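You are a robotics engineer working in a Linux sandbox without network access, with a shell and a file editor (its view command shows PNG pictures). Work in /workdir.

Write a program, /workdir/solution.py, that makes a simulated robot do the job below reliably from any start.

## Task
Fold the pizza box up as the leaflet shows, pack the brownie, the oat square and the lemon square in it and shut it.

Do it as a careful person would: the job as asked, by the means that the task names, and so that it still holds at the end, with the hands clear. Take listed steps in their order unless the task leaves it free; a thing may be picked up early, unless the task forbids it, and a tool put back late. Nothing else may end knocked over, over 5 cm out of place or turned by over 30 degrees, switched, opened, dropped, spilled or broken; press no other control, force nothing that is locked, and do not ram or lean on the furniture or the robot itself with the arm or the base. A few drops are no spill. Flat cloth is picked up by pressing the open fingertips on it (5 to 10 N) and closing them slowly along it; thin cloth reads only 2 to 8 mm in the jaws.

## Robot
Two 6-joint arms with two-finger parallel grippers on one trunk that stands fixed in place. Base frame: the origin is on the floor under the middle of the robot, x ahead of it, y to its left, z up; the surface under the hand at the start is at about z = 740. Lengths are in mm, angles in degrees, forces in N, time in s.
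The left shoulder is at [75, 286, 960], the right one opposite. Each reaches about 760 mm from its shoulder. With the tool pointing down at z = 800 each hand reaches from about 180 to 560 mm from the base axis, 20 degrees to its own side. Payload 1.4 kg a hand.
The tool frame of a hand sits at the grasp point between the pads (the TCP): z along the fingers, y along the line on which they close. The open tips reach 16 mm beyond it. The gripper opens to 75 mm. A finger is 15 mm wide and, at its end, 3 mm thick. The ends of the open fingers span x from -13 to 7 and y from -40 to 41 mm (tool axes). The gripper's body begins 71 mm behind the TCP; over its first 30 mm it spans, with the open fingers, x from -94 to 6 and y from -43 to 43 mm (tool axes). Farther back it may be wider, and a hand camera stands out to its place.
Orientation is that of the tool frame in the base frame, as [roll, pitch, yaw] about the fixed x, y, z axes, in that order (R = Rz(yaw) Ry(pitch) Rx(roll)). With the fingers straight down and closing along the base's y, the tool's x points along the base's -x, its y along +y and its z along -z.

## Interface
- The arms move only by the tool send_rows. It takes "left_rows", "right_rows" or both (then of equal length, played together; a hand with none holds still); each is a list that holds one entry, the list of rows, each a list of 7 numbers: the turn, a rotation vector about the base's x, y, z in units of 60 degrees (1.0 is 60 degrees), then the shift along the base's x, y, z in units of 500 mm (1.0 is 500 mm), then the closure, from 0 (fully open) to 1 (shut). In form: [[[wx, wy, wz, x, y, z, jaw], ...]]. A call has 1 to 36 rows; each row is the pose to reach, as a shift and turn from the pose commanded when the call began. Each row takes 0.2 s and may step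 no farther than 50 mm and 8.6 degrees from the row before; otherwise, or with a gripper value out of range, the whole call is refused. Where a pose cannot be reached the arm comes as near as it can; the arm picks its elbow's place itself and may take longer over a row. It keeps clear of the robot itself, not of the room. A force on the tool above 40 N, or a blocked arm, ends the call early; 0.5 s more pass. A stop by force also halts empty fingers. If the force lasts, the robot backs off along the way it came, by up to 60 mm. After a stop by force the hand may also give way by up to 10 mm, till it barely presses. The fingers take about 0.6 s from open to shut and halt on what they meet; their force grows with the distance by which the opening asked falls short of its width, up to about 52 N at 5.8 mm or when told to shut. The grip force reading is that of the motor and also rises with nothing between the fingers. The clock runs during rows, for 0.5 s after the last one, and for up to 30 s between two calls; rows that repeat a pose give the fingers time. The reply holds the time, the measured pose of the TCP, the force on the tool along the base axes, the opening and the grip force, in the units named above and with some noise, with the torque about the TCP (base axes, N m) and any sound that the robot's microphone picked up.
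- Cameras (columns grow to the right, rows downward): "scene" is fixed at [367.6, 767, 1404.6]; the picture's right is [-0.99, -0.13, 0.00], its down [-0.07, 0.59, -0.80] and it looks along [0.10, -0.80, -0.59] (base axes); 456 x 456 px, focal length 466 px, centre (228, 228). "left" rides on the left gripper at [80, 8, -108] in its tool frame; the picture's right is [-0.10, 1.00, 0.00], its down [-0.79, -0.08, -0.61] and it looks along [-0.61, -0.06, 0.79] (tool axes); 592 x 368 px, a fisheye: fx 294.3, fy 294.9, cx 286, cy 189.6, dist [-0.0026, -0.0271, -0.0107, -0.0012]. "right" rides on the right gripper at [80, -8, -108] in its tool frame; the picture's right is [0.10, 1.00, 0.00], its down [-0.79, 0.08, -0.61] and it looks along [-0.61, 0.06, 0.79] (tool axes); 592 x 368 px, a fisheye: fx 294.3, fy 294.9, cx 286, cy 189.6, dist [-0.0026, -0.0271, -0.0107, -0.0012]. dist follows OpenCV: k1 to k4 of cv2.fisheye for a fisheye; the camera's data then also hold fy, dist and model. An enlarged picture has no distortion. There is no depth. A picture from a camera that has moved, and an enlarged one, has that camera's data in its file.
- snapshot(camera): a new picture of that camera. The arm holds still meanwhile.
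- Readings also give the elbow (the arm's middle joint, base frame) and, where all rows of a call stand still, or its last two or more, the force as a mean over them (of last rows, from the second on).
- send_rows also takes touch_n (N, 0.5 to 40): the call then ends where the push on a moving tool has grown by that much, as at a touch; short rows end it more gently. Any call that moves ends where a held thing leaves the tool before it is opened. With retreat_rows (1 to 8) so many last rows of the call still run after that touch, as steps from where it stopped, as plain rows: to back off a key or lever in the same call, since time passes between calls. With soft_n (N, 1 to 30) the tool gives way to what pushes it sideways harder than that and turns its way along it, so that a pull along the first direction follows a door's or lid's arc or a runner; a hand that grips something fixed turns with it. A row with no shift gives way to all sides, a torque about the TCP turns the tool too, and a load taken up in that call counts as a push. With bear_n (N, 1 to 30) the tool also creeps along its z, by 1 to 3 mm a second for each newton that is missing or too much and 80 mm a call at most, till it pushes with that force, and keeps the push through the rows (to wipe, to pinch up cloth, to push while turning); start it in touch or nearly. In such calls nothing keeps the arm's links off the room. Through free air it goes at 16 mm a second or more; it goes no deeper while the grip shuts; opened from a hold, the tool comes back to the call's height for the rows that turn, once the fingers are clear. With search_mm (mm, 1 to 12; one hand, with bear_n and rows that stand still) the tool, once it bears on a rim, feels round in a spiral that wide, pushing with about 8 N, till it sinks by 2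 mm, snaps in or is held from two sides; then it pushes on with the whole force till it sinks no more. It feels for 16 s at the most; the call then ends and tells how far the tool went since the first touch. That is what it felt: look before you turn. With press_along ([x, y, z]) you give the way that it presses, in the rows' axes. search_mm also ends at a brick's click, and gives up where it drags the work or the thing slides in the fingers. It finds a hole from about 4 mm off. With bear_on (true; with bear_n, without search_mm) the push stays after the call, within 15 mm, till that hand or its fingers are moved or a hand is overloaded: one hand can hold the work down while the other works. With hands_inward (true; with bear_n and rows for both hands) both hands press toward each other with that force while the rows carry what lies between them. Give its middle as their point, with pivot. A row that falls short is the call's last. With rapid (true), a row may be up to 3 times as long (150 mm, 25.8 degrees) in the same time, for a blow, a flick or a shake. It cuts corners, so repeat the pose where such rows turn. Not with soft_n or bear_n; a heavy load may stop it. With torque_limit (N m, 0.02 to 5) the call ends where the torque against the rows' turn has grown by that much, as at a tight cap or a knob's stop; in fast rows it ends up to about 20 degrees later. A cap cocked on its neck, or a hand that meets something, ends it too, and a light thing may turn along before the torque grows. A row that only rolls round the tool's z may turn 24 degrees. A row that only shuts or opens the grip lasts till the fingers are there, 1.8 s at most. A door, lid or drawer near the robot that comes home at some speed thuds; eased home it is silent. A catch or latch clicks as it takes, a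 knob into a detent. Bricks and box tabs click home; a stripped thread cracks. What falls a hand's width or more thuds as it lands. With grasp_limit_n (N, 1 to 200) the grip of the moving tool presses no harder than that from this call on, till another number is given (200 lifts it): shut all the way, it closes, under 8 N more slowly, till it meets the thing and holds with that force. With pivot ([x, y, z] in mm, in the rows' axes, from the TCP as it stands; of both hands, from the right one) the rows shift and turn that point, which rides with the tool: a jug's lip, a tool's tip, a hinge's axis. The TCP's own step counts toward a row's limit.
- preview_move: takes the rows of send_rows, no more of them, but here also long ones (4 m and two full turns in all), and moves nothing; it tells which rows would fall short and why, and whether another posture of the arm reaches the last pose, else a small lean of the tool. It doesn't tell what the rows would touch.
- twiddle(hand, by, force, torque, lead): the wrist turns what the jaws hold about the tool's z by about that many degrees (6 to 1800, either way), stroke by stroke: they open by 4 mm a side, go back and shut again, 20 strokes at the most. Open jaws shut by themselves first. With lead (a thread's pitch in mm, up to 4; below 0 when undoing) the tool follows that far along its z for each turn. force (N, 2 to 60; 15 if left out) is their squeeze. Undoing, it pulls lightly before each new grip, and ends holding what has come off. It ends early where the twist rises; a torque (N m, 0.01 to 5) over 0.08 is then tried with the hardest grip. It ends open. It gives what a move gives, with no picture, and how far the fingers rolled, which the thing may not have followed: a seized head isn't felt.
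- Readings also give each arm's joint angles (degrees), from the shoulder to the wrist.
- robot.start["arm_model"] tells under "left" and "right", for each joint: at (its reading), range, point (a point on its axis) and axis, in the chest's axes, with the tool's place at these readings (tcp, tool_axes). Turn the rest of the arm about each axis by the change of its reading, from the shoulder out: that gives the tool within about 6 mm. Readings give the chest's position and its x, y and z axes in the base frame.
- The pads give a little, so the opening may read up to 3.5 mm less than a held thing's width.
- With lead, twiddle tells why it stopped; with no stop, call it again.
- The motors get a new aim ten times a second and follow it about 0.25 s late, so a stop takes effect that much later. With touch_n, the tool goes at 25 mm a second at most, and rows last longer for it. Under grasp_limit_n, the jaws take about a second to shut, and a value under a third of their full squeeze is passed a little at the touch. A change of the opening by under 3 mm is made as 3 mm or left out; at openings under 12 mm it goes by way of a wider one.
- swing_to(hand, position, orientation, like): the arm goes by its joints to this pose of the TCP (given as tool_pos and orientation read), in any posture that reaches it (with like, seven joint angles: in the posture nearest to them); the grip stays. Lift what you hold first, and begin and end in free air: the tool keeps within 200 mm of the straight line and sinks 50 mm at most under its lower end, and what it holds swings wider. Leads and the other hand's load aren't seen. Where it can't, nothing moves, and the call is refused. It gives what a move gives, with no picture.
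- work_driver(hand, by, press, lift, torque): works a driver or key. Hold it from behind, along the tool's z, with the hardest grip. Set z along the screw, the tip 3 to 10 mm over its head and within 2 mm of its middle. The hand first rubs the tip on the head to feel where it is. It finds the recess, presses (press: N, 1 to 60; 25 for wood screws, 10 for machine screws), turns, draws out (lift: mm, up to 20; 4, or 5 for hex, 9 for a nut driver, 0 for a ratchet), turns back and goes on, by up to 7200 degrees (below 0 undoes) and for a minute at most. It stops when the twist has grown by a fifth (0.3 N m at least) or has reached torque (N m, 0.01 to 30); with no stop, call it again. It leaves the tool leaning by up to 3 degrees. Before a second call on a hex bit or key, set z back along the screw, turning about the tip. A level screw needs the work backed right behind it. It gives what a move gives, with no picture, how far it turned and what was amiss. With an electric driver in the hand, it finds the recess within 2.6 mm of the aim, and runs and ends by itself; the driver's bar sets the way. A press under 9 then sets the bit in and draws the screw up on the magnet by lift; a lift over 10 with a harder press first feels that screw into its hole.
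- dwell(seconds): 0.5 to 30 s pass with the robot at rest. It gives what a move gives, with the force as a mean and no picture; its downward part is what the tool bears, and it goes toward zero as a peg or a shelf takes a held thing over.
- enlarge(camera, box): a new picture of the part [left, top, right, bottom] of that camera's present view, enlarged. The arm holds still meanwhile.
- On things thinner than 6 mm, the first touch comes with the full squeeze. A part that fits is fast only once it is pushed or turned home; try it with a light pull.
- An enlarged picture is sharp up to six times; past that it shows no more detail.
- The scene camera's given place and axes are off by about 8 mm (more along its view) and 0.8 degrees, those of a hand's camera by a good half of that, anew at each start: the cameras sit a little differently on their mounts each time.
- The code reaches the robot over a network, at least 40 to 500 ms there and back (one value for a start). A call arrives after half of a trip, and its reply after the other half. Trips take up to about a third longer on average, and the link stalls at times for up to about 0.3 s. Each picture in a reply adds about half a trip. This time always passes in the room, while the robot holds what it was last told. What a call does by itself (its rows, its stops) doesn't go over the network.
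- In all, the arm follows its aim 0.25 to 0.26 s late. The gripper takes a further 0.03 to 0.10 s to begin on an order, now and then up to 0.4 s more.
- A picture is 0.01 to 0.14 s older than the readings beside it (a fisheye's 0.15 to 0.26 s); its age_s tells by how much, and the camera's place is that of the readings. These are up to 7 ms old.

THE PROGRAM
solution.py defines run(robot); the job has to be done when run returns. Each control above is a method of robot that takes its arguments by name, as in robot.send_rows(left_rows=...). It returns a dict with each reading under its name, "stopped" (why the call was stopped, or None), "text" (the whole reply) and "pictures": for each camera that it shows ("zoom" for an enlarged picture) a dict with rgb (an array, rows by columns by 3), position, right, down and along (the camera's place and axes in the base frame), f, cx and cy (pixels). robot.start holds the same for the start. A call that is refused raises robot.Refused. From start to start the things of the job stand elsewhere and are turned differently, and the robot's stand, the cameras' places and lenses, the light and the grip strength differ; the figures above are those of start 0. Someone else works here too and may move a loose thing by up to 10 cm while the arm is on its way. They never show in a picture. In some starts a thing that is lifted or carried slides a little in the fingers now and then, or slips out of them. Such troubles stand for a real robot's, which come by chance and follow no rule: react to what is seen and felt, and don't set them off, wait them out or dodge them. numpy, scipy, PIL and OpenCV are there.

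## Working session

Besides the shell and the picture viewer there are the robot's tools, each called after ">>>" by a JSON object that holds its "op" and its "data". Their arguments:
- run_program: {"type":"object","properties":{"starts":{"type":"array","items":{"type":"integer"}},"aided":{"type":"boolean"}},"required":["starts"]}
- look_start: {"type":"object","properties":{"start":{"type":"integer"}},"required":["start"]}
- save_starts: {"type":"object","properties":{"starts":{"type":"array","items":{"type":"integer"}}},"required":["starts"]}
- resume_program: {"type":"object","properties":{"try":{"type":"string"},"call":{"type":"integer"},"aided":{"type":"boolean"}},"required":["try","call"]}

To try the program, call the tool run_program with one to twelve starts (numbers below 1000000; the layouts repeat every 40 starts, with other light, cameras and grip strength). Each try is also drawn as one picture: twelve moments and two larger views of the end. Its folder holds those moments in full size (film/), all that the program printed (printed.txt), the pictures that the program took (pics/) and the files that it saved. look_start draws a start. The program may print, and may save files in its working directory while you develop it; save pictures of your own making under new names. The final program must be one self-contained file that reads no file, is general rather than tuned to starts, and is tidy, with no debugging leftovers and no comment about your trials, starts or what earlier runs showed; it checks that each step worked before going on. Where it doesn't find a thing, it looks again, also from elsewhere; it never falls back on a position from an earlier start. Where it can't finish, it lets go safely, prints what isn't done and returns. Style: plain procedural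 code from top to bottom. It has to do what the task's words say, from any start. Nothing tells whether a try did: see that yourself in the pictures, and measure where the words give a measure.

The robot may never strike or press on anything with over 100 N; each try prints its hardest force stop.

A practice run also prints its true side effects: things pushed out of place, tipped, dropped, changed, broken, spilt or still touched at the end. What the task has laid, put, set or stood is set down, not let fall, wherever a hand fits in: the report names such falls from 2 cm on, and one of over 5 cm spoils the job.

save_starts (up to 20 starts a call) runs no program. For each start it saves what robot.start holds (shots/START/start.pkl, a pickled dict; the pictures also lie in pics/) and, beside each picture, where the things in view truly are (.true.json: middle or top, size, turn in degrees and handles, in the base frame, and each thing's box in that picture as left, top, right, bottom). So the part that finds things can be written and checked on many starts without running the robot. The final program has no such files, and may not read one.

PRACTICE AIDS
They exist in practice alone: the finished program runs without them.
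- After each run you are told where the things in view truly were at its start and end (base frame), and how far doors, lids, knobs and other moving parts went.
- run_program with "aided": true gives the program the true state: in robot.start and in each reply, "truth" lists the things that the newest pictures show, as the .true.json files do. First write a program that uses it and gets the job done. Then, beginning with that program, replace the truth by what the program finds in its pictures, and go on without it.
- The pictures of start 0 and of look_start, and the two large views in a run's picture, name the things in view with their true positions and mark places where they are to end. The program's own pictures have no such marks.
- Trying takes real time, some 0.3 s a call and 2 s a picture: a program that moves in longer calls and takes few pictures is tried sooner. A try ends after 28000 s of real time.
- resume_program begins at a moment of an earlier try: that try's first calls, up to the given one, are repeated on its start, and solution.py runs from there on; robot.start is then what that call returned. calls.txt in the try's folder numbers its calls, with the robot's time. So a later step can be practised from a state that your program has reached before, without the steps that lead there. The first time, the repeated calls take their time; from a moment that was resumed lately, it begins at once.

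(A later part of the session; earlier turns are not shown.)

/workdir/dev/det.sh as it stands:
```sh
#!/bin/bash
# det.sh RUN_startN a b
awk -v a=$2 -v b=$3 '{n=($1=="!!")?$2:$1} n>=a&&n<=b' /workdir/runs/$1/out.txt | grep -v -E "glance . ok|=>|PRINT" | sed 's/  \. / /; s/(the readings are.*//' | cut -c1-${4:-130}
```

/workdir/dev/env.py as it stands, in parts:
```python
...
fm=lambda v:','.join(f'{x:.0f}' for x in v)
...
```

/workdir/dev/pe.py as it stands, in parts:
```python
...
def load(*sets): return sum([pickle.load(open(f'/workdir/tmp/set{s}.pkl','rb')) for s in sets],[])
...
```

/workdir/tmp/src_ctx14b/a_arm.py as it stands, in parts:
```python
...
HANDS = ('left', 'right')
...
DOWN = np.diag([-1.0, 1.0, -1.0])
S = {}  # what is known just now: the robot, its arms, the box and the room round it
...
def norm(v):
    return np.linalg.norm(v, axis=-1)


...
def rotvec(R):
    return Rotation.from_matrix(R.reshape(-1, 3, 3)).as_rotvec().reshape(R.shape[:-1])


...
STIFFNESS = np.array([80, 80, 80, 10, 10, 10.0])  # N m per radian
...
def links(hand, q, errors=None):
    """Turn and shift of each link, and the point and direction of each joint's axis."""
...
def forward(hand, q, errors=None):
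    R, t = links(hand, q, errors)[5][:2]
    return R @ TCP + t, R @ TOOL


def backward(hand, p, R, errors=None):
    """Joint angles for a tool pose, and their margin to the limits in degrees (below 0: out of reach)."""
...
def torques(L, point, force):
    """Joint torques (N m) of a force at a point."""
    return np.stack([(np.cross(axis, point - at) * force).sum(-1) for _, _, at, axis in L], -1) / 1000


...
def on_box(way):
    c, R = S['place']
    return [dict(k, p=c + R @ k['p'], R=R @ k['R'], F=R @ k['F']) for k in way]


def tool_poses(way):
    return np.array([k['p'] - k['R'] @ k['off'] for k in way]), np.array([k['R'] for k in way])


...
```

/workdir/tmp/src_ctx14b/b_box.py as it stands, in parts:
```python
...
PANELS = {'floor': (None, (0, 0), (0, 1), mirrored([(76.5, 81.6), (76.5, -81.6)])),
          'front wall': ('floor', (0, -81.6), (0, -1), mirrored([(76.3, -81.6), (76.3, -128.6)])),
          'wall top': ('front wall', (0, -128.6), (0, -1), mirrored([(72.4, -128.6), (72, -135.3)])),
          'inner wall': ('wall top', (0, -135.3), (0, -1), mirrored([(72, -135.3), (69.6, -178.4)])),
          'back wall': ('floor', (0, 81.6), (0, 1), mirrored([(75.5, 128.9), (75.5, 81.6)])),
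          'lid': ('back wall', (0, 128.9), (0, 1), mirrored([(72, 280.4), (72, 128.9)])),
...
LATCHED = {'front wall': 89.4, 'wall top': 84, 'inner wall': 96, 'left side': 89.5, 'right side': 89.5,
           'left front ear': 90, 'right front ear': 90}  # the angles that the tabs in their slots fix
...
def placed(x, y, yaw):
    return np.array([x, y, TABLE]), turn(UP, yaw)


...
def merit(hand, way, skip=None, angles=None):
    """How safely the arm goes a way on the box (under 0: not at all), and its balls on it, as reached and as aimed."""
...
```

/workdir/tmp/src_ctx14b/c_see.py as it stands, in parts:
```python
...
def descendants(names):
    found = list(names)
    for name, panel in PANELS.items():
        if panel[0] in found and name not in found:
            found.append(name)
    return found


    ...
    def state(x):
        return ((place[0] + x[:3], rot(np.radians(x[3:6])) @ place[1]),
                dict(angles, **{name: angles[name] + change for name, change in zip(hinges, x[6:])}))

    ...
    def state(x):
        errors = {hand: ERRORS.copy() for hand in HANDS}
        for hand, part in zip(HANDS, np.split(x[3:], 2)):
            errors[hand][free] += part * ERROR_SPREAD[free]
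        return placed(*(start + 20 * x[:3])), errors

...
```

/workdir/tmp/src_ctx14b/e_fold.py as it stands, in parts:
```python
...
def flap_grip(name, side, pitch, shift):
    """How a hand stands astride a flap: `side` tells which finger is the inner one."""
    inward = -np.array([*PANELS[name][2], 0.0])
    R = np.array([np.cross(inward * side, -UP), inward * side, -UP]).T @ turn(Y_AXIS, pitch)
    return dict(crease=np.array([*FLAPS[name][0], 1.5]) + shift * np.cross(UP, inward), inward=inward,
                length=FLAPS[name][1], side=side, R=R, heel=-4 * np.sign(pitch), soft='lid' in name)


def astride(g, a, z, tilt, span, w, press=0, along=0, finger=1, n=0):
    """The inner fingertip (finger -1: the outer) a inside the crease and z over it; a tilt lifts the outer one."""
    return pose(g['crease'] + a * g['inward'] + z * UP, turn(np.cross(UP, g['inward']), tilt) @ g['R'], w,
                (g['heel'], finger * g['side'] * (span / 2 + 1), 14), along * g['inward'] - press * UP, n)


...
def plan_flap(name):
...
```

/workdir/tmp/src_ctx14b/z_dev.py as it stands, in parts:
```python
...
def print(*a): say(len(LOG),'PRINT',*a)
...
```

```bash
cd /workdir; bash dev/det.sh 071_start40 330 422 120; bash dev/det.sh 071_start53 385 405 120
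```

```text
330 look l q0.79 d0,-1,0 wt84/74 iw96/104 lf104/104 | 253,126,-89 
330 planned left score 14 n1 cpu1 t970 254,123,-89
333  l 91,201,2 e4,1,1 F1,2,-19 w50.8 | 253,126,-89 
334  l 71,201,3 e7,1,0 F-0,1,-17 w39.5 | 254,125,-89 
335  l 70,201,3 e9,1,1 F-2,2,-17 w36.8 | 254,125,-89 
336  l 69,201,3 e-0,1,-2 F-3,-2,-6 w17.5 | 253,125,-89 
337  l 69,201,3 e3,-1,1 F0,1,-12 w50.0 | 252,127,-89 
338  l 47,201,62 e-1,-1,-2 F-0,-1,4 w74.9 | 251,127,-89 
340 look l q0.55 d0,-3,1 wt84/74 iw96/104 rlw0/0 | 251,127,-89 
340 planned left score 14 n1 cpu1 t993 252,122,-88
343  l 91,201,2 e6,1,1 F1,2,-19 w51.1 | 251,127,-89 
344  l 71,201,3 e4,1,1 F-0,1,-16 w37.8 | 251,127,-89 rlw2
345  l 70,201,3 e8,0,1 F-2,1,-15 w31.8 | 251,127,-89 
346  l 69,201,3 e-4,-2,-5 F-3,-2,-6 w0.0 | 247,129,-88 rlw0
347  l 69,201,3 e4,-4,1 F0,1,-12 w50.0 | 245,130,-87 
348  l 47,201,62 e-2,-2,-3 F0,-1,4 w74.5 | 245,130,-87 
350 look l q0.55 d-0,-3,-0 wt84/74 iw96/104 rlw3/0 | 245,130,-87 
350 planned left score 14 n1 cpu1 t1018 246,125,-87
353  l 91,201,2 e5,2,1 F1,2,-19 w49.7 | 245,130,-87 
354  l 71,201,3 e7,2,0 F-1,1,-15 w39.5 | 245,129,-88 
355  l 70,201,3 e8,2,1 F-2,1,-17 w39.5 | 245,129,-88 
356  l 69,201,3 e-3,1,-3 F-3,-2,-5 w18.9 | 244,129,-88 rlw2
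357  l 69,201,3 e4,-2,1 F-0,0,-11 w50.8 | 243,130,-88 
358  l 47,201,62 e-0,-1,-1 F-0,-1,4 w74.9 | 242,130,-87 
360 look l q0.63 d-1,-2,-0 wt84/74 iw96/104 rlw4/2 | 242,130,-87 
360 planned left score 14 n1 cpu1 t1042 242,126,-87
363  l 91,201,2 e5,2,2 F1,2,-19 w50.0 | 241,130,-87 
364  l 71,201,3 e7,2,1 F-0,1,-18 w38.8 | 242,129,-87 
365  l 70,201,3 e8,2,1 F-1,2,-18 w36.8 | 242,129,-87 
366  l 69,201,3 e5,3,3 F-4,-2,-4 w36.0 | 241,132,-87 rlw37
367  l 69,201,3 e2,-0,1 F0,1,-12 w50.4 | 241,134,-87 rlw13
368  l 69,201,3 e5,-0,0 F1,1,-16 w51.1 | 241,134,-87 
369  l 70,201,3 e4,1,2 F-1,2,-17 w36.4 | 241,134,-87 
!! 370 stopped in row 10 (left hand): the held thing left the tool; the commanded pose is now the measured one
371  l 69,201,3 e-6,-2,-12 F-1,-1,-8 w0.0 | 245,131,-88 rlw22
372  l 69,201,3 e6,-2,-0 F1,2,-13 w49.3 | 245,132,-88 rlw21
373  l 47,201,62 e-7,-5,-8 F1,-1,5 w74.9 | 240,131,-83 
376 look l q0.63 d0,-1,1 wt84/75 iw96/104 rlw21/21 | 240,131,-83 
376 planned left score 14 n1 cpu0 t1080 241,128,-82
379  l 91,201,2 e4,2,1 F1,2,-19 w51.1 | 240,131,-83 
380  l 71,201,3 e6,2,1 F-1,1,-15 w38.5 | 241,130,-83 
381  l 70,201,3 e9,2,1 F-2,1,-17 w37.1 | 241,130,-83 
382  l 69,201,3 e3,4,-0 F-3,-2,-8 w29.4 | 240,132,-83 rlw78
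383  l 69,201,3 e1,3,0 F2,1,-13 w49.7 | 239,133,-83 rlw39
384  l 64,201,3 e10,2,-0 F0,1,-15 w50.4 | 239,133,-83 
385  l 65,201,3 e0,4,2 F-1,1,-17 w16.1 | 239,132,-83 rlw62
386  l 64,201,3 e2,6,-6 F-8,-4,-3 w9.4 | 238,134,-83 rlw129
387  l 64,201,3 e1,5,-1 F-0,-0,-11 w50.4 | 237,136,-83 rlw70
388  l 47,201,62 e-1,-1,-2 F-0,-2,5 w74.9 | 234,136,-81 
390 look l q0.68 d0,-3,-0 wt84/75 iw96/104 rlw68/70 | 234,136,-81 
390 planned left score 14 n1 cpu1 t1122 235,131,-81
393  l -91,201,2 e1,3,2 F1,3,-23 w50.8 | 234,136,-81 
394  l -71,201,3 e-1,3,2 F2,2,-19 w38.8 | 234,138,-81 
395  l -70,201,3 e-2,2,1 F4,3,-21 w38.8 | 234,138,-81 
396  l -69,201,3 e9,-1,-5 F2,1,-15 w14.3 | 234,138,-81 llw7
397  l -69,201,3 e-2,1,2 F-0,2,-20 w50.4 | 234,138,-81 
398  l -47,201,62 e0,0,0 F-1,-2,5 w74.9 | 233,137,-82 t1 
400 look l q0.71 d0,0,0 wt84/75 iw96/104 llw8/7 | 233,137,-82 t1 
400 planned left score 14 n1 cpu1 t1147 234,135,-82
403  l -91,201,2 e0,2,2 F1,3,-23 w50.8 | 233,137,-82 t1 
404  l -71,201,3 e-0,2,1 F2,3,-21 w39.5 | 233,140,-82 
405  l -70,201,3 e-1,1,1 F4,4,-23 w39.5 | 233,140,-82 
406  l -69,201,3 e1,-1,-0 F3,1,-16 w35.7 | 233,140,-82 llw40
407  l -69,201,3 e-0,1,2 F-0,2,-20 w50.0 | 233,140,-82 llw16
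408  l -69,201,3 e-4,3,3 F1,1,-13 w50.8 | 233,140,-82 
409  l -70,201,3 e-2,1,2 F3,2,-17 w34.6 | 233,140,-82 
410  l -69,201,3 e-0,-1,-0 F1,1,-16 w34.3 | 233,140,-82 llw63
411  l -69,201,3 e1,-0,-0 F-1,2,-18 w49.3 | 233,140,-82 llw30
412  l -69,201,3 e-3,2,3 F1,0,-13 w50.4 | 233,140,-82 llw27
413  l -70,201,3 e-1,1,2 F3,1,-16 w33.6 | 233,140,-82 
414  l -69,201,3 e0,-3,-1 F1,1,-15 w30.8 | 233,140,-82 llw81
415  l -69,201,3 e1,-1,0 F-1,2,-18 w49.7 | 233,140,-82 llw40
416  l -64,201,3 e-7,2,2 F2,1,-14 w50.8 | 233,140,-82 
417  l -65,201,3 e-2,-1,2 F3,2,-17 w27.3 | 233,141,-82 llw45
418  l -64,201,3 e-0,-4,-8 F4,1,-10 w14.0 | 233,139,-81 llw122
419  l -64,201,3 e-4,-1,-1 F1,1,-16 w49.3 | 233,139,-81 llw64
420  l -47,201,62 e-0,-0,-0 F-1,-2,6 w74.5 | 232,138,-83 
422 look l q0.64 d-1,-1,1 wt84/75 iw96/104 llw68/64 | 232,138,-83 
422 ===== raising the back wall and the lid cpu111
422 drag 232,135,-82 -> 393,120,-90
385 look l q0.87 d-1,-1,-0 lf104/103 lfe83/90 | 257,170,-90 
385 planned left score 14 n1 cpu0 t1030 258,166,-90
388  l 91,201,2 e2,3,3 F0,1,-19 w50.8 | 258,170,-90 
389  l 71,201,3 e4,3,2 F-1,0,-17 w38.6 | 258,169,-90 
390  l 70,201,3 e6,3,2 F-2,1,-17 w38.6 | 258,169,-90 
391  l 69,201,3 e-5,0,-4 F-3,-2,-6 w12.2 | 258,169,-90 
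392  l 69,201,3 e7,-1,2 F-1,-1,-10 w49.8 | 258,169,-90 
393  l 47,201,62 e-1,0,-1 F0,-1,4 w74.9 | 257,170,-90 
395 look l q0.88 d2,-2,-1 lfe84/90 rlw-2/0 | 258,170,-90 
395 planned left score 14 n1 cpu0 t1051 261,165,-90
398  l 91,201,2 e4,3,3 F0,1,-19 w50.8 | 258,170,-90 
399  l 71,201,3 e4,4,3 F-1,1,-18 w38.9 | 258,169,-90 
400  l 70,201,3 e5,3,3 F-2,0,-17 w36.3 | 258,169,-90 rlw2
401  l 69,201,3 e-3,1,-2 F-3,-2,-7 w16.8 | 258,169,-90 
402  l 69,201,3 e4,-3,1 F-1,-0,-11 w49.8 | 258,169,-90 
403  l 47,201,62 e-1,-3,0 F0,-1,4 w74.9 | 259,171,-89 
405 look l q0.85 d2,-2,-1 lfe84/90 rlw0/0 | 259,171,-89 
405 planned left score 14 n1 cpu0 t1071 262,165,-89
```

```bash
cd /workdir; bash dev/det.sh 071_start40 514 570 170; bash dev/det.sh 071_start45 658 700 170
```

```text
514 look l q0.76 d-2,-0,0 wt84/75 iw96/104 bw32/34 l10/7 | 394,127,-91 
514 ===== shutting the lid cpu138
514 drag 393,125,-91 -> 428,125,-90
517  l -77,0,29 e0,-1,1 F0,0,-6 w2.1 | 394,129,-91 
518  l -77,34,29 e0,-6,-0 F-0,0,-1 w2.1 | 426,127,-91 
519  l -78,34,84 e1,-0,-1 F-0,0,4 w30.1 | 426,127,-91 
521 look l q0.75 d-3,0,0 wt84/75 iw96/104 | 426,127,-91 
521 planned both score 17 n3 cpu2 t1446 424,125,-91
526 glance r moved before -3,0,0 after -3,0,0
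527  l -82,162,217 e3,-1,-1 F-1,-2,2 w56.0 | 426,127,-91 
530 look BAD r q0.70 d1,1,0 wt84/75 iw96/104 bw32/34 l10/7 lf106/103 llw56/64 rlw62/70 | 426,127,-91 
530 planned both score 20 n1 cpu1 t1469 428,126,-91
536  l -103,197,113 e2,-3,-2 F-0,0,0 w36.0 r 100,195,115 e3,-0,-1 F0,-0,0 w36.4 | 426,127,-91 
537  l -89,197,113 e-2,-2,-3 F1,3,-3 w36.0 r 86,195,115 e-0,-0,-0 F1,-2,1 w36.4 | 426,127,-91 
538  l -84,195,116 e2,-0,-2 F1,-0,-0 w36.0 r 82,194,116 e-1,-1,-0 F-1,-0,0 w36.4 | 426,128,-91 
539  l -79,193,117 e4,-2,-3 F2,-0,-0 w36.0 r 79,193,117 e-1,-1,-0 F-2,0,-0 w36.8 | 426,128,-91 llw74 rlw75
540  l -77,193,118 e3,-5,-5 F2,-2,2 w36.0 r 77,193,118 e2,1,-1 F-2,-1,1 w36.8 | 425,125,-91 
541  l -74,193,118 e3,-5,-3 F2,-2,2 w36.0 r 74,192,118 e4,-1,-1 F-3,-1,1 w36.8 | 427,125,-91 bw37 llw80 rlw80
542  l -72,192,118 e3,-2,-2 F4,-1,2 w36.0 r 72,192,118 e3,-0,-3 F-4,-1,1 w36.8 | 427,125,-91 llw90 rlw88
543  l -72,192,118 e3,-2,-2 F4,-1,2 w36.0 r 72,192,118 e3,-0,-3 F-3,-1,1 w36.8 | 427,125,-91 
544  l -72,177,131 e2,-2,-1 F4,-0,2 w36.0 r 72,177,131 e1,2,-1 F-6,1,-1 w36.8 | 424,124,-90 bw40 llw93 rlw92
545  l -72,153,144 e2,-2,-0 F3,-1,1 w36.0 r 72,153,144 e1,2,0 F-6,1,-0 w36.8 | 424,125,-90 bw49 l10
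546  l -72,129,152 e2,-0,2 F3,-1,1 w36.0 r 72,129,152 e1,1,2 F-5,0,-1 w36.8 | 423,125,-90 bw55 l16 rbe86
547  l -72,104,155 e1,0,2 F3,-2,-0 w36.0 r 72,104,155 e0,2,4 F-7,2,-3 w36.8 | 423,124,-89 bw59 l22
548  l -72,77,155 e1,-3,-0 F3,-1,-2 w36.0 r 72,77,155 e1,2,3 F-6,1,-3 w41.6 | 422,124,-89 bw68
549  l -72,51,151 e7,-8,-5 F4,1,-2 w55.6 r 72,51,151 e-3,-4,-2 F-3,-1,-2 w57.4 | 421,124,-89 bw76 llw99 rbe88 rlw107
550  l -72,24,142 e12,-16,-5 F0,0,-0 w65.5 r 72,24,142 e-6,-13,-10 F0,-1,0 w65.5 | 421,124,-89 bw30 rbe84
551  l -72,-1,129 e13,-16,-2 F-1,-0,-0 w65.5 r 72,-1,129 e-5,-15,-8 F0,-1,0 w65.5 | 421,124,-89 
552  l -72,-14,112 e13,-17,-2 F1,0,-2 w65.5 r 72,-14,112 e-4,-13,-6 F1,-1,1 w65.5 | 421,124,-89 
553  l -72,-24,93 e11,-14,-1 F0,0,-1 w61.2 r 72,-24,93 e-3,-12,-6 F1,-1,1 w61.6 | 421,124,-89 
554  l -72,-31,72 e9,-12,-3 F-1,-0,0 w34.3 r 72,-31,72 e-2,-10,-7 F1,-0,1 w34.6 | 421,124,-89 
555  l -72,-31,72 e9,-12,-3 F-1,-0,0 w34.3 r 72,-31,72 e-1,-10,-7 F0,-0,0 w34.6 | 421,124,-89 
556  l -131,-42,107 e0,1,1 F-1,-0,1 w34.3 r 131,-42,107 e1,1,-0 F1,-1,1 w34.6 | 421,124,-89 
559 look BAD r q0.56 d-1,2,0 wt84/75 iw96/104 bw92/30 l87/7 lf106/103 llw89/99 rlw89/70 | 421,124,-89 l7 rlw70
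560 end t1548 cpu158 421,124,-89 
658 look l q0.75 d0,-1,0 bw37/34 l4/8 | 363,147,-91 
658 ===== shutting the lid cpu149
658 drag 363,145,-91 -> 380,145,-90
661  l -77,0,29 e-0,-1,-2 F0,-0,-4 w2.0 | 363,149,-91 
662  l -77,16,29 e-1,-6,-3 F0,0,-0 w2.0 | 379,148,-90 
663  l -78,16,83 e0,-0,1 F-0,0,3 w30.0 | 379,148,-90 
665 look l q0.77 d-1,0,0  | 379,148,-90 
665 planned both score 17 n3 cpu3 t1657 377,147,-90
671  l -93,194,118 e3,-4,-3 F-0,-0,1 w36.0 r 96,195,117 e0,-4,-2 F-1,2,-2 w35.6 | 379,148,-90 
672  l -79,194,118 e-0,-4,-2 F1,2,-2 w36.0 r 82,195,117 e-1,0,1 F0,-0,-0 w35.6 | 379,148,-90 
673  l -79,194,118 e-1,-3,-3 F1,3,-2 w36.0 r 80,195,117 e1,1,-0 F-0,-0,0 w35.6 | 379,149,-90 
674  l -79,194,118 e-1,-2,-3 F1,2,-2 w36.0 r 79,194,118 e1,-0,-1 F-1,-0,0 w35.6 | 379,149,-90 rlw71
675  l -77,194,119 e-4,-2,-3 F1,-1,1 w36.1 r 77,194,119 e-1,1,-1 F-0,-2,3 w35.7 | 379,149,-90 rlw73
676  l -74,193,119 e-2,-2,-2 F2,-1,1 w36.1 r 74,193,119 e-1,-2,-1 F-2,-1,3 w35.7 | 379,150,-90 llw86 rlw84
677  l -72,193,119 e-1,-1,-0 F3,-0,1 w36.3 r 72,193,119 e-2,-3,-0 F-3,-1,2 w35.7 | 380,150,-90 llw98 rlw93
678  l -72,193,119 e-1,-1,-0 F3,-0,1 w36.1 r 72,193,119 e-2,-3,-1 F-2,-1,2 w35.7 | 380,150,-90 
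679  l -72,177,132 e-1,-1,-1 F3,-0,1 w36.3 r 72,177,132 e-4,-4,-1 F-5,0,-0 w35.7 | 376,151,-90 bw40
680  l -72,153,146 e-1,0,0 F2,-1,2 w36.3 r 72,153,146 e-4,-2,1 F-6,2,-1 w35.7 | 375,152,-91 bw49 llw100 l11
681  l -72,128,154 e-2,1,1 F1,-2,2 w36.1 r 72,128,154 e-5,-3,1 F-4,0,-1 w35.7 | 375,152,-91 bw55 lbe87 l15
682  l -72,103,158 e-2,-0,-3 F2,-1,-0 w36.1 r 72,103,158 e-3,-7,-5 F-4,1,-1 w35.7 | 375,152,-91 bw61 llw98 l19 rlw91
683  l -72,75,158 e-2,-2,-4 F1,-3,1 w36.1 r 72,75,158 e-4,-5,-5 F-3,1,-1 w35.6 | 375,152,-91 bw70 rlw93
684  l -72,47,153 e1,-8,-9 F4,3,-2 w54.6 r 72,47,153 e-2,-8,-12 F-1,-1,-0 w53.9 | 374,152,-91 lbe89 llw100 l17 rbe89 rlw88
685  l -72,22,144 e6,-10,-5 F1,2,-1 w64.3 r 72,22,144 e-6,-13,-6 F2,-2,1 w66.6 | 374,152,-91 bw30 lbe85 rbe87
686  l -72,0,130 e3,-9,-7 F1,1,-1 w64.3 r 72,0,130 e-4,-11,-5 F2,-1,1 w66.6 | 374,152,-91 
687  l -72,-14,113 e2,-10,-6 F2,1,-3 w64.3 r 72,-14,113 e-1,-12,-9 F3,-2,2 w66.6 | 374,152,-91 
688  l -72,-24,93 e1,-11,-6 F0,0,-1 w64.3 r 72,-24,93 e2,-9,-8 F1,-0,0 w60.8 | 374,152,-91 
689  l -72,-31,72 e-1,-7,-5 F0,0,-1 w37.2 r 72,-31,72 e4,-7,-8 F-1,0,0 w35.7 | 374,152,-91 
690  l -72,-31,72 e-1,-7,-5 F1,0,-1 w37.2 r 72,-31,72 e4,-7,-8 F-1,-0,0 w32.8 | 374,152,-91 
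691  l -126,-45,115 e-2,0,1 F-1,-0,1 w37.2 r 131,-42,107 e-0,3,1 F1,-0,1 w32.8 | 374,152,-91 
694 look BAD r q0.61 d-1,0,1 bw92/30 l87/7 lf106/103 llw89/100 rlw89/68 | 374,152,-91 l7 rlw68
695 end t1720 cpu159 374,152,-91 
```

```bash
cd /workdir; n=$(grep -n "shutting" runs/070_start34/out.txt | head -1 | cut -d: -f2 | cut -d' ' -f1); bash dev/det.sh 070_start34 $n 2000 170; n=$(grep -n "shutting" runs/070_start36/out.txt | head -1 | cut -d: -f2 | cut -d' ' -f1); bash dev/det.sh 070_start36 $n 2000 170 | head -30; diff tmp/src_ctx13/f_pack.py src/f_pack.py | head -80
```

```text
459 look r q0.66 d0,2,-0  | 358,122,-93 
459 ===== shutting the lid cpu126
459 drag 358,123,-93 -> 380,123,-90
463  l -77,0,29 e1,-1,0 F1,-0,-5 w2.2 | 358,122,-93 
464  l -78,18,29 e1,-5,-0 F-0,0,-1 w2.2 | 378,121,-90 
465  l -78,18,83 e2,-0,-0 F-0,0,4 w30.0 | 378,121,-90 
467 look l q0.77 d-2,1,-0  | 378,121,-90 
467 planned both score 16 n3 cpu4 t1175 376,121,-90
473  l -108,199,112 e3,-4,-3 F-0,-0,2 w35.9 r 106,198,113 e1,-2,-1 F0,-0,1 w36.3 | 378,121,-90 
474  l -94,199,112 e-1,-2,-3 F0,1,-1 w35.9 r 92,198,113 e1,1,-0 F0,-1,1 w36.3 | 378,121,-90 
475  l -86,196,116 e3,-1,-3 F1,-1,1 w36.3 r 85,195,116 e-0,2,-1 F-1,-0,-0 w36.3 | 378,122,-90 bw37 llw64 rlw60
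476  l -79,193,119 e5,-1,-3 F4,-1,0 w36.3 r 79,193,119 e-1,-1,-3 F-3,-1,1 w36.6 | 378,122,-90 llw78 rlw72
477  l -77,193,119 e1,-6,-6 F4,-1,3 w36.3 r 77,193,119 e-1,2,1 F-3,-0,2 w36.6 | 377,121,-89 llw80
478  l -74,193,119 e1,-4,-4 F4,-1,3 w36.3 r 74,193,119 e1,1,-0 F-3,-1,2 w36.3 | 378,120,-90 llw87 rlw80
479  l -72,193,119 e1,-4,-3 F5,-0,2 w36.3 r 72,193,119 e2,-1,-1 F-4,-1,2 w36.3 | 379,120,-90 llw93 rlw88
480  l -72,193,119 e2,-3,-3 F5,-0,2 w36.3 r 72,193,119 e2,-1,-1 F-5,-1,2 w36.3 | 379,120,-90 
481  l -72,177,132 e1,-1,-1 F5,-1,2 w36.3 r 72,177,132 e-1,1,1 F-7,1,-0 w36.3 | 378,120,-90 bw44 llw95 rlw91
482  l -72,152,146 e1,-1,-1 F4,-1,2 w36.3 r 72,152,146 e-1,-1,1 F-7,1,-1 w36.3 | 378,120,-89 bw53 l7 rbe86
483  l -72,127,154 e0,-1,-0 F4,-2,2 w36.3 r 72,127,154 e-2,0,3 F-8,2,-2 w36.3 | 378,119,-89 bw60 llw98 l11
484  l -72,102,158 e1,-1,-0 F3,-3,-1 w36.3 r 72,102,158 e-2,-0,4 F-7,2,-2 w36.3 | 377,119,-89 bw66 l15
485  l -72,74,158 e-0,0,1 F3,-2,-0 w36.3 r 72,74,158 e-1,-1,2 F-6,1,-3 w36.3 | 377,119,-89 bw76 lbe88 rbe88
486  l -72,47,153 e1,-3,-1 F7,2,-3 w54.0 r 72,47,153 e1,1,-0 F-5,-1,-3 w54.0 | 377,119,-89 bw86 rlw88
487  l -72,22,144 e2,-7,-4 F6,1,-2 w65.1 r 72,22,144 e2,0,-3 F-4,-2,-1 w67.3 | 374,119,-90 llw96 l22 rbe90
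488  l -72,0,130 e2,-5,-2 F6,1,-2 w65.1 r 72,0,130 e5,-2,-6 F-2,-3,1 w67.3 | 369,118,-91 l33
489  l -72,-14,113 e4,-11,-4 F7,0,-3 w65.1 r 72,-14,113 e5,-3,-7 F-3,-2,1 w67.3 | 369,118,-91 llw102 l46
490  l -72,-24,93 e4,-14,-4 F4,-0,-0 w62.2 r 72,-24,93 e4,-4,-7 F-2,-2,2 w62.5 | 369,118,-92 l59
491  l -72,-31,72 e2,-11,-4 F3,0,-0 w35.1 r 72,-31,72 e2,-5,-6 F-2,-0,1 w34.0 | 367,119,-93 llw104 l71
!! 492 stopped in row 1 (left hand): the held thing left the tool; the commanded pose is now the measured one
493  l -72,-31,72 e1,-11,-5 F4,1,-0 w32.6 r 72,-31,72 e3,-6,-7 F-3,-0,1 w34.0 | 367,118,-93 llw99
494  l -131,-42,107 e2,1,4 F-2,-0,1 w32.2 r 131,-42,107 e-2,0,2 F3,-1,1 w34.0 | 367,116,-95 llw87
499 look BAD r q0.47 d4,2,0 bw93/90 l69/71 lbe84/90 llw91/87 rbe84/90 rlw91/87 | 367,116,-95 bw90
499 planned right score 21 n1 cpu1 t1231 367,115,-95
503  l -14,-23,87 e1,-3,-3 F0,-0,-3 w0.0 | 367,116,-95 l74
504  l -14,-23,87 e1,-3,-3 F0,-0,-3 w0.0 | 367,116,-95 
506  r 10,-66,75 e4,2,0 F-1,4,-1 w0.0 | 370,116,-94 l76 lf114
507  l -14,-28,68 e-0,3,-13 F0,-1,-4 w0.0 | 371,116,-94 l90 lf103
508  r 10,-103,117 e-0,-1,-1 F1,-2,3 w0.0 | 371,116,-93 
509  l -14,-30,51 e1,7,-2 F1,-0,-12 w0.0 | 371,116,-93 l92
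511  l -14,-30,121 e1,-0,-1 F-1,0,1 w0.0 | 370,115,-93 
513 look BAD l q0.61 d-2,2,-1 bw89/90 l85/92 llw91/88 rlw91/88 | 370,115,-93 
514 end t1275 cpu140 370,115,-93 
571 look r q0.66 d1,0,0  | 357,151,-91 
571 ===== shutting the lid cpu152
571 planned both score 30 n1 cpu1 t1477 359,151,-91
577  l -102,197,114 e1,-3,-3 F-0,-0,2 w35.6 r 105,198,113 e2,-2,-3 F-0,0,-0 w36.0 | 357,151,-91 
578  l -88,197,114 e0,-0,-2 F0,1,-1 w35.8 r 91,198,113 e1,-0,1 F0,-1,0 w36.0 | 357,151,-90 
579  l -83,195,116 e-1,-0,-2 F1,0,-1 w35.8 r 84,195,116 e2,-0,-0 F-1,0,-0 w36.1 | 357,152,-90 llw66 rlw61
580  l -79,193,117 e-1,0,-3 F3,-0,0 w35.9 r 79,193,117 e-1,-1,0 F-3,-0,-0 w36.3 | 357,152,-90 llw73 rlw73
581  l -77,193,118 e-3,-3,-5 F3,-1,2 w35.9 r 77,193,118 e-4,2,3 F-4,-0,1 w36.3 | 357,151,-89 llw80 rlw78
582  l -74,193,118 e-2,-3,-5 F3,-2,3 w35.9 r 74,193,118 e-3,0,3 F-3,-1,2 w36.1 | 357,151,-89 llw86 rlw87
583  l -72,193,118 e-0,-1,-3 F4,-1,2 w35.9 r 72,193,118 e-1,-2,2 F-5,-1,2 w36.1 | 357,150,-90 llw90 rlw94
584  l -72,193,118 e-0,-1,-3 F4,-1,2 w35.9 r 72,193,118 e-1,-2,1 F-4,-1,1 w36.1 | 357,150,-90 
585  l -72,177,131 e-1,1,-1 F4,-0,2 w35.8 r 72,177,131 e-4,-1,3 F-7,1,-0 w36.1 | 357,150,-90 bw40 llw92 l11 rlw98
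586  l -72,153,144 e-1,-1,0 F4,-0,2 w35.9 r 72,153,144 e-3,-3,2 F-7,2,-1 w36.1 | 357,150,-90 bw48 l13
587  l -72,129,152 e-1,-0,-0 F3,-2,1 w35.8 r 72,129,152 e-3,-3,2 F-8,2,-2 w36.1 | 357,150,-90 bw54 l18 rbe86
588  l -72,104,156 e-2,1,-0 F3,-2,-2 w35.8 r 72,104,156 e-4,-4,1 F-5,1,-1 w36.1 | 356,150,-90 bw58 lbe87 l25
589  l -72,77,156 e-2,-1,-2 F2,-3,-1 w35.9 r 72,77,156 e-3,-5,-0 F-3,-2,-1 w36.1 | 356,150,-89 bw69
590  l -72,50,152 e-2,-3,-6 F3,-1,-2 w55.2 r 72,50,152 e-1,-6,-5 F-5,1,-3 w54.7 | 355,151,-88 bw79 lbe89 llw90 rbe89 rlw94
591  l -72,24,143 e-2,-3,-5 F2,-2,1 w65.7 r 72,24,143 e-1,-4,-5 F-2,-2,-0 w65.1 | 353,151,-87 l20
592  l -72,-0,129 e-1,-2,-1 F4,-1,-1 w65.7 r 72,-0,129 e2,-5,-5 F-2,-2,1 w65.3 | 347,151,-87 l30
593  l -72,-14,112 e2,-6,-2 F6,0,-3 w65.7 r 72,-14,112 e2,-9,-8 F-3,-1,1 w65.1 | 349,150,-88 llw93 l44 rlw100
594  l -72,-24,93 e3,-10,-2 F5,0,-3 w61.8 r 72,-24,93 e3,-12,-10 F-0,-1,3 w62.3 | 349,149,-88 llw90 l57 rlw98
595  l -72,-31,72 e-0,-9,-6 F3,0,-0 w34.8 r 72,-31,72 e1,-11,-6 F-1,-0,2 w38.1 | 352,152,-87 llw87 l71
596  l -72,-31,72 e-0,-8,-6 F3,0,-0 w34.6 r 72,-31,72 e1,-10,-6 F-1,-0,1 w34.3 | 353,152,-87 t1 
!! 597 stopped in row 6 (right hand): the held thing left the tool; the commanded pose is now the measured one
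598  l -131,-42,107 e-0,1,-0 F-1,-0,0 w34.5 r 131,-42,107 e-1,2,2 F2,-1,1 w33.5 | 352,154,-87 rlw87
603 look r q0.84 d-1,0,0 bw90/90 l72/71 lbe79/90 llw91/87 rbe79/90 rlw91/87 | 352,154,-87 bw90
603 planned right score 21 n1 cpu1 t1531 353,154,-87
607  l -14,-24,86 e-2,-2,-3 F0,0,-3 w0.0 | 352,154,-87 l74
608  l -14,-24,86 e-1,-3,-3 F0,0,-3 w0.0 | 352,154,-87 
610  r 10,-66,75 e2,1,1 F-2,4,-3 w0.0 | 355,155,-86 lf110
78c78
<         look([LID], slant=25)
---
>         look([LID], slanted(25))
114,115c114,117
< def drawn_back(k, by):
<     return shifted(k, -by * k['R'][:, 2], F=0 * UP, n=8)
---
> def drawn_back(hand, k):
>     """The way back along the fingers, as far as the arm reaches."""
>     way = [shifted(k, -by * k['R'][:, 2], F=0 * UP, n=8) for by in (8, 20, 35, 50, 70)]
>     return [way[0], way[max(np.cumprod(backward(hand, *tool_poses(way))[1] > 1).sum() - 1, 0)]]
121c123
<     The inner finger passes round the lid's flap and ends on top of the lid, where it does the pushing.
---
>     The inner finger leans away from the lid's flap, passes round it and ends on top of the lid, where it does the pushing.
124,126c126,129
<     beside, start = dict(on_wing(s, first, 18, 36, rest, back, lid, gap=14), n=0), min(back + lid, 83)
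<     stages = np.array([(18, rest), (18, (rest + 76) / 2), (18, 76), (lean, 96)])
<     way = [on_wing(s, first, leant, 36, wing, back, lid) for leant, wing in np.array(
---
>     away, start = min(back + lid + 6, 62), min(back + lid, 83)
>     beside = dict(on_wing(s, away, 18, 36, rest, back, lid, gap=14), n=0)
>     stages = np.array([(away, 18, rest), (away, 18, (rest + 76) / 2), (away, 18, 76), (first, lean, 96)])
>     way = [on_wing(s, tilt, leant, 36, wing, back, lid) for tilt, leant, wing in np.array(
133c136
<     return [shifted(beside, 45 * along(first + 90)), beside], way + way[-1:] * 4
---
>     return [shifted(beside, 45 * along(away + 90)), beside], way + way[-1:] * 4
140c143
<         score, B = merit(hand, coming + way[3::8] + [drawn_back(way[-1], 70)])
---
>         score, B = merit(hand, coming + way[3::8] + [shifted(way[-1], -70 * way[-1]['R'][:, 2], F=0 * UP)])
159c162
<         if max(abs(left[2]), abs(right[2]), right[0] - left[0]) > 20:
---
>         if max(abs(left[2]), abs(right[2]), abs(right[0] - left[0])) > 20:
164c167
<     move_hands({hand: [drawn_back(way[-1], 8), drawn_back(way[-1], 70)] for hand, way in step.items()})
---
>     move_hands({hand: drawn_back(hand, way[-1]) for hand, way in step.items()})
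214c217,220
<         look([[dict(k, **{wing: 91 if sum(k.values()) > 140 else 58 for wing in WINGS.values()}) for k in LID]], slant=40)
---
>         look([[dict(k, **{wing: 89 if sum(k.values()) > 140 else 56 for wing in WINGS.values()}) for k in LID],
>               [{'lid flap': angle} for angle in (S['angles']['lid flap'], 45, 20)]], slanted(40, range(180, 361, 30)))
>         if S['angles']['lid flap'] < 60:
>             raise Unfinished("the lid's flap is bent outward")
223a230,277
> CAKE_BLUES = {'brownie': (-0.29, 0.14), 'oat square': (-0.57, -0.21), 'lemon square': (-1.24, -0.49)}
> 
> 
> def squareness(view, P):
>     """For each turn, how much each point of a level grid looks like the middle of a cake's top; and whether it is seen.
> 
>     Such a top is mottled, has the colour of one of the cakes, and has four straight edges round it.
>     """
>     eye = camera(view)
>     U = project(view['lens'], eye, P)
>     tint = cv2.remap(view['tint'], U.astype('f4'), None, cv2.INTER_LINEAR).astype('f4')
>     seen = in_picture(U) & ~behind_arms(view['arms'], eye[0], P.reshape(-1, 3)).reshape(U.shape[:2])
>     seen = cv2.blur(seen.astype('f4'), (27, 27)) > 0.9
>     shades = cv2.GaussianBlur(tint[..., :2] + tint[..., 2:], (0, 0), 1)
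>     xx, xy, yy = (cv2.Sobel(shades, -1, a, 2 - a) / 4 for a in range(3))
>     specks = cv2.blur(np.clip((-(xx + yy) / 2 - 1.2 * np.hypot((xx - yy) / 2, xy)) / 0.005 - 0.7, 0, 1).max(2), (11, 11))
>     mottle = np.prod([np.roll(specks, shift, (0, 1)) for shift in product((-5, 5), repeat=2)], 0) ** 0.25
>     red, blue = cv2.split(cv2.blur(tint[..., :2], (4, 4)))
>     even = np.max([cv2.blur(((red > 0.22) & (low < blue) & (blue < high)).astype('f4'), (21, 21))
>                    for low, high in CAKE_BLUES.values()], 0)
>     inside = cv2.blur(cv2.dilate(np.clip(6 * even - 4.3, 0, 1) * np.clip(10 * mottle, 0, 1), np.ones((5, 5))), (5, 5))
>     scores, middle = [], (len(P) - 1) / 2
>     for yaw in range(0, 90, 6):
>         M, sides = cv2.getRotationMatrix2D((middle, middle), -yaw, 1), 1
>         turned = cv2.warpAffine(tint * np.float32([2, 1.5, 1]), M, seen.shape, borderMode=cv2.BORDER_REPLICATE)
>         slopes = [(v * v).sum(2) for v in np.gradient(turned, axis=(0, 1))]
>         for axis, kernel in enumerate(((22, 2), (2, 22))):
>             change = cv2.blur(np.maximum(slopes[axis] - 5 * slopes[1 - axis], 0) / (sum(slopes) + 0.015 ** 2), kernel) + 0.03
>             sides = sides * np.roll(change, 15, axis) * np.roll(change, -15, axis)
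>         scores.append(cv2.warpAffine(sides ** 0.25, M, seen.shape, flags=cv2.INTER_LINEAR | cv2.WARP_INVERSE_MAP))
>     return seen * inside * np.array(scores), seen
```

```bash
cd /workdir; cat dev/env.py | head -40; cat tmp/t_rat.py | head -40; cat dev/dry.py | head -80
```

```text
import pickle,glob,sys,time,numpy as np
exec(''.join(open(f).read() for f in sorted(glob.glob('/workdir/src/[a-y]_*.py'))))
np.set_printoptions(precision=1,suppress=True,linewidth=170)
fm=lambda v:','.join(f'{x:.0f}' for x in v)
def ab(n): return ''.join(w[0] for w in n.split())
def rundir(n): return (glob.glob('/workdir/runs/'+n) or sorted(glob.glob('/workdir/runs/%s*'%n)))[-1]
def loadrun(n): return pickle.load(open(rundir(n)+'/log.pkl','rb'))
def pic_view(LOG,n):
    """view of the snapshot that was call n"""
    r=LOG[n-1][1];h=list(r['pictures'])[0];p=dict(r['pictures'][h]);p['rgb']=cv2.imdecode(p['rgb'],1)
    S['reply']=[x[1] for x in LOG[:n] if 'left_tool_pos' in x[1]][-1];v=view_of(h,p);v['rgb']=p['rgb'];return v
def truth_of(r): return {t['name'].replace('pizza box ',''):t for t in r.get('truth',[])}
def openrun(run):
    """log and recorded views of a run, with S set up"""
    d=rundir(run);L=pickle.load(open(d+'/log.pkl','rb'));V=pickle.load(open(d+'/views.pkl','rb'))
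    S.clear();S.update(pickle.load(open(d+'/state.pkl','rb')))
    if 'balance' not in S:
        st=pickle.load(open('/workdir/shots/%s/start.pkl'%d.split('start')[1],'rb'));S['balance']={h:table_colour(st['pictures'][h]) for h in HANDS}
    return L,V
def view_at(L,n):
    st=L[n-1][2]
    if st: S.update({k:v for k,v in st.items() if k in HANDS or k=='errors'})
    return pic_view(L,n)
import glob,re
for d in sorted(glob.glob('/workdir/runs/070_*')+glob.glob('/workdir/runs/061_start[236]*')):
    out=open(d+'/out.txt').read().split('\n');seen={}
    for i,l in enumerate(out):
        m=re.search('=> plan_flap (.*wing|lid flap)',l)
        if m:
            j=[j for j in range(i,len(out)) if ' planned ' in out[j]][:1]
            if not j: continue
            rows=[x for x in out[j[0]+1:j[0]+8] if x.split()[1:2]==['.']][:4]
            if len(rows)<4 or 'w5' not in rows[0]: continue
            seen[m[1]]=seen.get(m[1],0)+1
            if seen[m[1]]>(2 if 'wing' in m[1] else 0): continue
            print(d[14:].replace('_start','/'),m[1][:2],' | '.join(' '.join(x.split()[4:7])+' '+' '.join(re.findall('[lr]lw-?\d+',x)) for x in rows),rows[0].split('| ')[1][:12])
#!/usr/bin/env python3
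# dry run of the whole job on layouts with an ideal robot: dry.py [-v] [first-last steps] layouts...
import os,sys,glob,pickle,time,traceback
os.environ['OMP_NUM_THREADS']=os.environ['OPENBLAS_NUM_THREADS']='1'
exec(''.join(open(f).read() for f in sorted(glob.glob('/workdir/src/[a-y]_*.py'))))
LAY=pickle.load(open('/workdir/tmp/lay.pkl','rb'));args=sys.argv[1:];V='-v' in args;args=[a for a in args if a!='-v']
fm=lambda v:','.join(f'{x:.0f}' for x in v)
def wrap(name):
    def deco(f):
        old=globals()[name];globals()[name]=lambda *a,**k:f(old,*a,**k)
    return deco
OUT=[];T=[0];TAG=['']
def say(x): OUT.append(x)
def send(jobs,**k):
    for h,rows in jobs.items(): S[h].update(sent=rows[-1,:6],w=rows[-1,6]);T[0]+=(1+.2*len(rows))/len(jobs)
def true_joints(h): return S[h]['aim']
def fingertips(h): p,R=forward(h,S[h]['aim']);return p+R@TIP
def pushing(h): return np.zeros(3)
def opening(h): return dict(tip_tray=2.5,roll_over=9,sweep_lid=9,holding_cake=41,drag=2.5,ratchet=38).get(sys._getframe(1).f_code.co_name,S[h]['w'])
@wrap('follow')
def _(old,jobs,*a,**k):
    for h,(Q,W,push) in jobs.items():
        B=balls(h,Q,np.array(W,float));a_=apart(B,arm_now(OTHER[h])).min();r=min(room(B).min(),off_body(h,aimed_balls(h,Q,np.array(W,float),push)).min())
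        who=[f.name for f in traceback.extract_stack()[2:] if f.name not in('_','<lambda>','attempt','move','work','move_hands')][-2:]
        if a_<12 or r<0: say(f"?{'.'.join(who)}:{h[0]} room{r:.0f} apart{a_:.0f}")
    old(jobs,*a,**k)
def snapshot(h): T[0]+=1
def locate(v,choices): return 1,S['place'],S['angles']
def glance(h): pass
def print(*a): say('!'+' '.join(map(str,a))+'@'+','.join(f'{f.name}:{f.lineno}' for f in traceback.extract_tb(a[-1].__traceback__)[1:-1]) if isinstance(a[-1],Exception) else str(a))
def recover(): pass
def swing_true(h): pass
@wrap('ratchet')
def _(old,h,g,*a): old(h,g,*a);S['angles'][TAG[0]]=44
@wrap('stroke')
def _(old,h,g,a,b,*c): old(h,g,a,b,*c);S["angles"][TAG[0]]=.6*(b-16.5)
@wrap('sweep_ear')
def _(old,sx,sy,*a): old(sx,sy,*a);S['angles'][ear_name(sx,sy)]=87
@wrap('tip_tray')
def _(old,*a): old(*a);S['angles']['front wall']=15
@wrap('roll_over')
def _(old,*a): old(*a);S['angles'].update(LATCHED);S['clicks']+=2;S["clicks"]+=2
@wrap('drag')
def _(old,t): old(t);say('drag>'+fm(spot_of(S['place'])))
@wrap('arrange')
def _(old,ideal,planner,*a):
    if a and isinstance(a[0],str): TAG[0]=a[0]
    sc=[]
    def pl(*a):
        p=planner(*a);sc.append(p[0]);return p
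    try: p=old(ideal,pl,*a)
    except Unfinished: say(f'{planner.__name__} best {max(sc):.0f} of {len(sc)}');raise
    sc.append(max(sc) if len(sc)>=60 else sc[-1])
    if V or len(sc)>5 or sc[-1]<10: say(f"{planner.__name__[5:]}{'' if not a or isinstance(a[0],tuple) else a}:{p[0][0] if isinstance(p[0],str) else 'b'}{sc[-1]:.0f}/n{len(sc)}")
    return p
@wrap('swing_lid')
def _(old,*a): old(*a);S['angles'].update({'back wall':87,'lid':71})
def cakes_in(v,m,r,h):
    C=sorted([(np.array([*L[n]['centre'][:2],771.]),L[n]['yaw']) for n in('brownie','oat square','lemon square')],key=lambda c:norm(c[0]-S['place'][0]))
    return [(from_box([*p,22]),0) for p in S['packed']] if r==110 else C[len(S['packed']):]
def world():
    b=L['pizza box'];S['place']=placed(*b['centre'][:2],b['yaw']);x,y=GRID[...,0],GRID[...,1]
    if 'carbon cartridge' in L: c=np.array(L['carbon cartridge']['centre'][:2])
    else:
        n,k=[(n,k) for n,k in(('mineral cartridge',85),('sediment cartridge',170)) if n in L][0];c=np.array(L[n]['centre'][:2])-[k,0]
    S['edge']=e=c[0]-164;C=np.array([L[n]['centre'][:2] for n in('brownie','oat square','lemon square')]);u=np.linalg.svd(C-C.mean(0))[2][0];d=GRID[...,:2]-C.mean(0)
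    board=(abs(d@u)<138)&(abs(d@[-u[1],u[0]])<58);cart=np.min([np.hypot(x-c[0]-k,y-c[1]) for k in(0,85,170)],0)<21
    tall=((x>e+560)&(y<c[1]-290))|((x>e+390)&(abs(y-c[1])<50))
    S['things']=[(distances(board|cart|tall),772),(distances(cart|tall),845),(distances(tall),940),(distances(tall&(x>e+520)),1000)]
first,last=map(int,args.pop(0).split('-')) if '-' in args[0] else (1,9)
for s in map(int,args):
    L=LAY[s];st=pickle.load(open(f'/workdir/shots/{s}/start.pkl','rb'));OUT.clear();T[0]=0;t0=time.process_time()
    class Rb: Refused=KeyError
    S.clear();S.update(robot=Rb,reply=st,errors={h:ERRORS for h in HANDS},margin=6,clicks=0,angles={n:0 for n in PANELS})
    for h in HANDS: take_over(h,75)
    S['balance']={h:table_colour(st['pictures'][h]) for h in HANDS};S['cameras']={h:(v['lens'],v['mount']) for h in HANDS for v in[view_of(h,st['pictures'][h])]};world();say(f"[{s}] {fm(spot_of(S['place']))} e{S['edge']:.0f}")
    if first>1: S['angles'].update({'left side':84,'right side':84})
    if first>2: S['angles'].update({n:87 for n in PANELS if 'ear' in n})
    if first>3: S['angles'].update(LATCHED)
    if first>4: S['angles'].update({'lid flap':93,'left lid wing':55,'right lid wing':55})
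```

```bash
cd /workdir; cat > tmp/t60.py <<'E'
exec(open('/workdir/dev/env.py').read())
S.update(pickle.load(open('/workdir/runs/071_start53/state.pkl','rb')))
S['angles']={n:0 for n in PANELS};S['angles'].update(LATCHED);S['angles'].update({'lid flap':103,'left back ear':85,'right back ear':85})
for spot in [(255,130,-90),(255,170,-90),(255,230,-90),(255,170,-75),(255,170,-110)]:
  S['place']=placed(*spot)
  for name in ('right lid wing','left lid wing'):
    o=[]
    for hand in HANDS:
      for pitch,shift,side in product((0,12,-12,24,-24),(0,-27),(1,-1)):
        g=flap_grip(name,side,pitch,shift);L=g['length']
        way=[astride(g, 7, 60, 6, L + 13, L + 13), astride(g, 7, 1.5, -5, L + 13, L + 13, 17),astride(g, 3, 1.5, 15, L, L, 17),astride(g, 3, 1.5, 33, L, L, 17)]
        sc=merit(hand,way,descendants([name]))[0]
        if sc>5:
            w=on_box(way);Q,m=backward(hand,*tool_poses(w));P=np.array([k['p'] for k in w]);F=np.array([k['F'] for k in w])
            push=torques(links(hand,Q),P,F)/STIFFNESS;d=norm(forward(hand,Q+push)[0]-forward(hand,Q)[0])
            sc48=merit(hand,[astride(g,5,1.5,50,L,L,17)])[0]
            o.append((d[3],f"{hand[0]}{pitch},{shift},{side}:s{sc:.0f}/{sc48:.0f} d{fm(d[1:])}"))
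    print(spot,name[:5],' '.join(x for _,x in sorted(o)[:7]))
    p=plan_flap(name);print('    plan',p[0],p[1] if len(p)>1 else '',fm(rotvec(p[2]['R']@DOWN.T)*57.3) if len(p)>1 else '',p[2]['side'] if len(p)>1 else '',p[2]['heel'] if len(p)>1 else '')
E
timeout 300 python3 tmp/t60.py | cut -c1-260
```

```text
(255, 130, -90) right l-12,0,1:s38/26 d62,77,89 l-12,-27,1:s17/26 d67,81,93 l-24,0,1:s52/26 d76,96,108 l-24,-27,1:s38/26 d81,101,112
    plan 14.444444444444445 left 19,-19,89 1 4
(255, 130, -90) left  l-12,-27,-1:s53/26 d56,49,53 l0,-27,-1:s8/4 d44,42,56 l-12,0,-1:s38/26 d61,54,58 l-24,-27,-1:s53/26 d79,67,60 l-24,0,-1:s53/26 d83,72,66
    plan 14.444444444444445 left 19,-19,89 -1 4
(255, 170, -90) right l-12,0,1:s38/26 d58,71,82 l-12,-27,1:s17/26 d64,76,86 l-24,0,1:s53/26 d74,92,101 l-24,-27,1:s38/26 d79,97,105
    plan 14.444444444444445 left 19,-19,89 1 4
(255, 170, -90) left  l-12,-27,-1:s53/26 d53,49,52 l0,-27,-1:s8/22 d42,41,54 l-12,0,-1:s38/26 d58,54,58 l-24,-27,-1:s53/26 d76,69,62 l-24,0,-1:s53/26 d80,74,68
    plan 14.444444444444445 left 19,-19,89 -1 4
(255, 230, -90) right l-12,0,1:s38/26 d55,65,72 l-12,-27,1:s17/26 d61,70,77 l-24,0,1:s53/26 d73,86,90 l-24,-27,1:s38/26 d78,91,95
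    plan 14.444444444444445 left 19,-19,89 1 4
(255, 230, -90) left  l0,-27,-1:s8/22 d40,41,52 l-12,-27,-1:s53/26 d50,51,54 l-12,0,-1:s38/26 d55,56,60 l-24,-27,-1:s53/26 d72,72,67 l-24,0,-1:s50/26 d76,77,72
    plan 14.444444444444445 left 19,-19,89 -1 4
(255, 170, -75) right l-12,0,1:s38/26 d55,72,85 l-12,-27,1:s17/26 d60,76,88 l-24,0,1:s53/26 d68,91,104 l-24,-27,1:s38/26 d74,95,108
    plan 14.444444444444445 left 19,-19,89 1 4
(255, 170, -75) left  l-12,-27,-1:s53/26 d51,42,46 l0,-27,-1:s8/22 d38,36,51 l-12,0,-1:s38/26 d55,47,51 l-24,-27,-1:s53/26 d74,60,52 l-24,0,-1:s53/26 d78,65,58
    plan 14.444444444444445 left 19,-19,89 -1 4
(255, 170, -110) right 
    plan -1.0 left 9,-9,90 1 4
(255, 170, -110) left  l0,-27,-1:s8/22 d46,48,58 l-12,-27,-1:s53/26 d55,57,61 l-12,0,-1:s38/26 d61,62,67 l-24,-27,-1:s53/26 d76,78,74 l-24,0,-1:s53/26 d81,83,80
    plan 14.444444444444445 left 19,-19,89 -1 4
```

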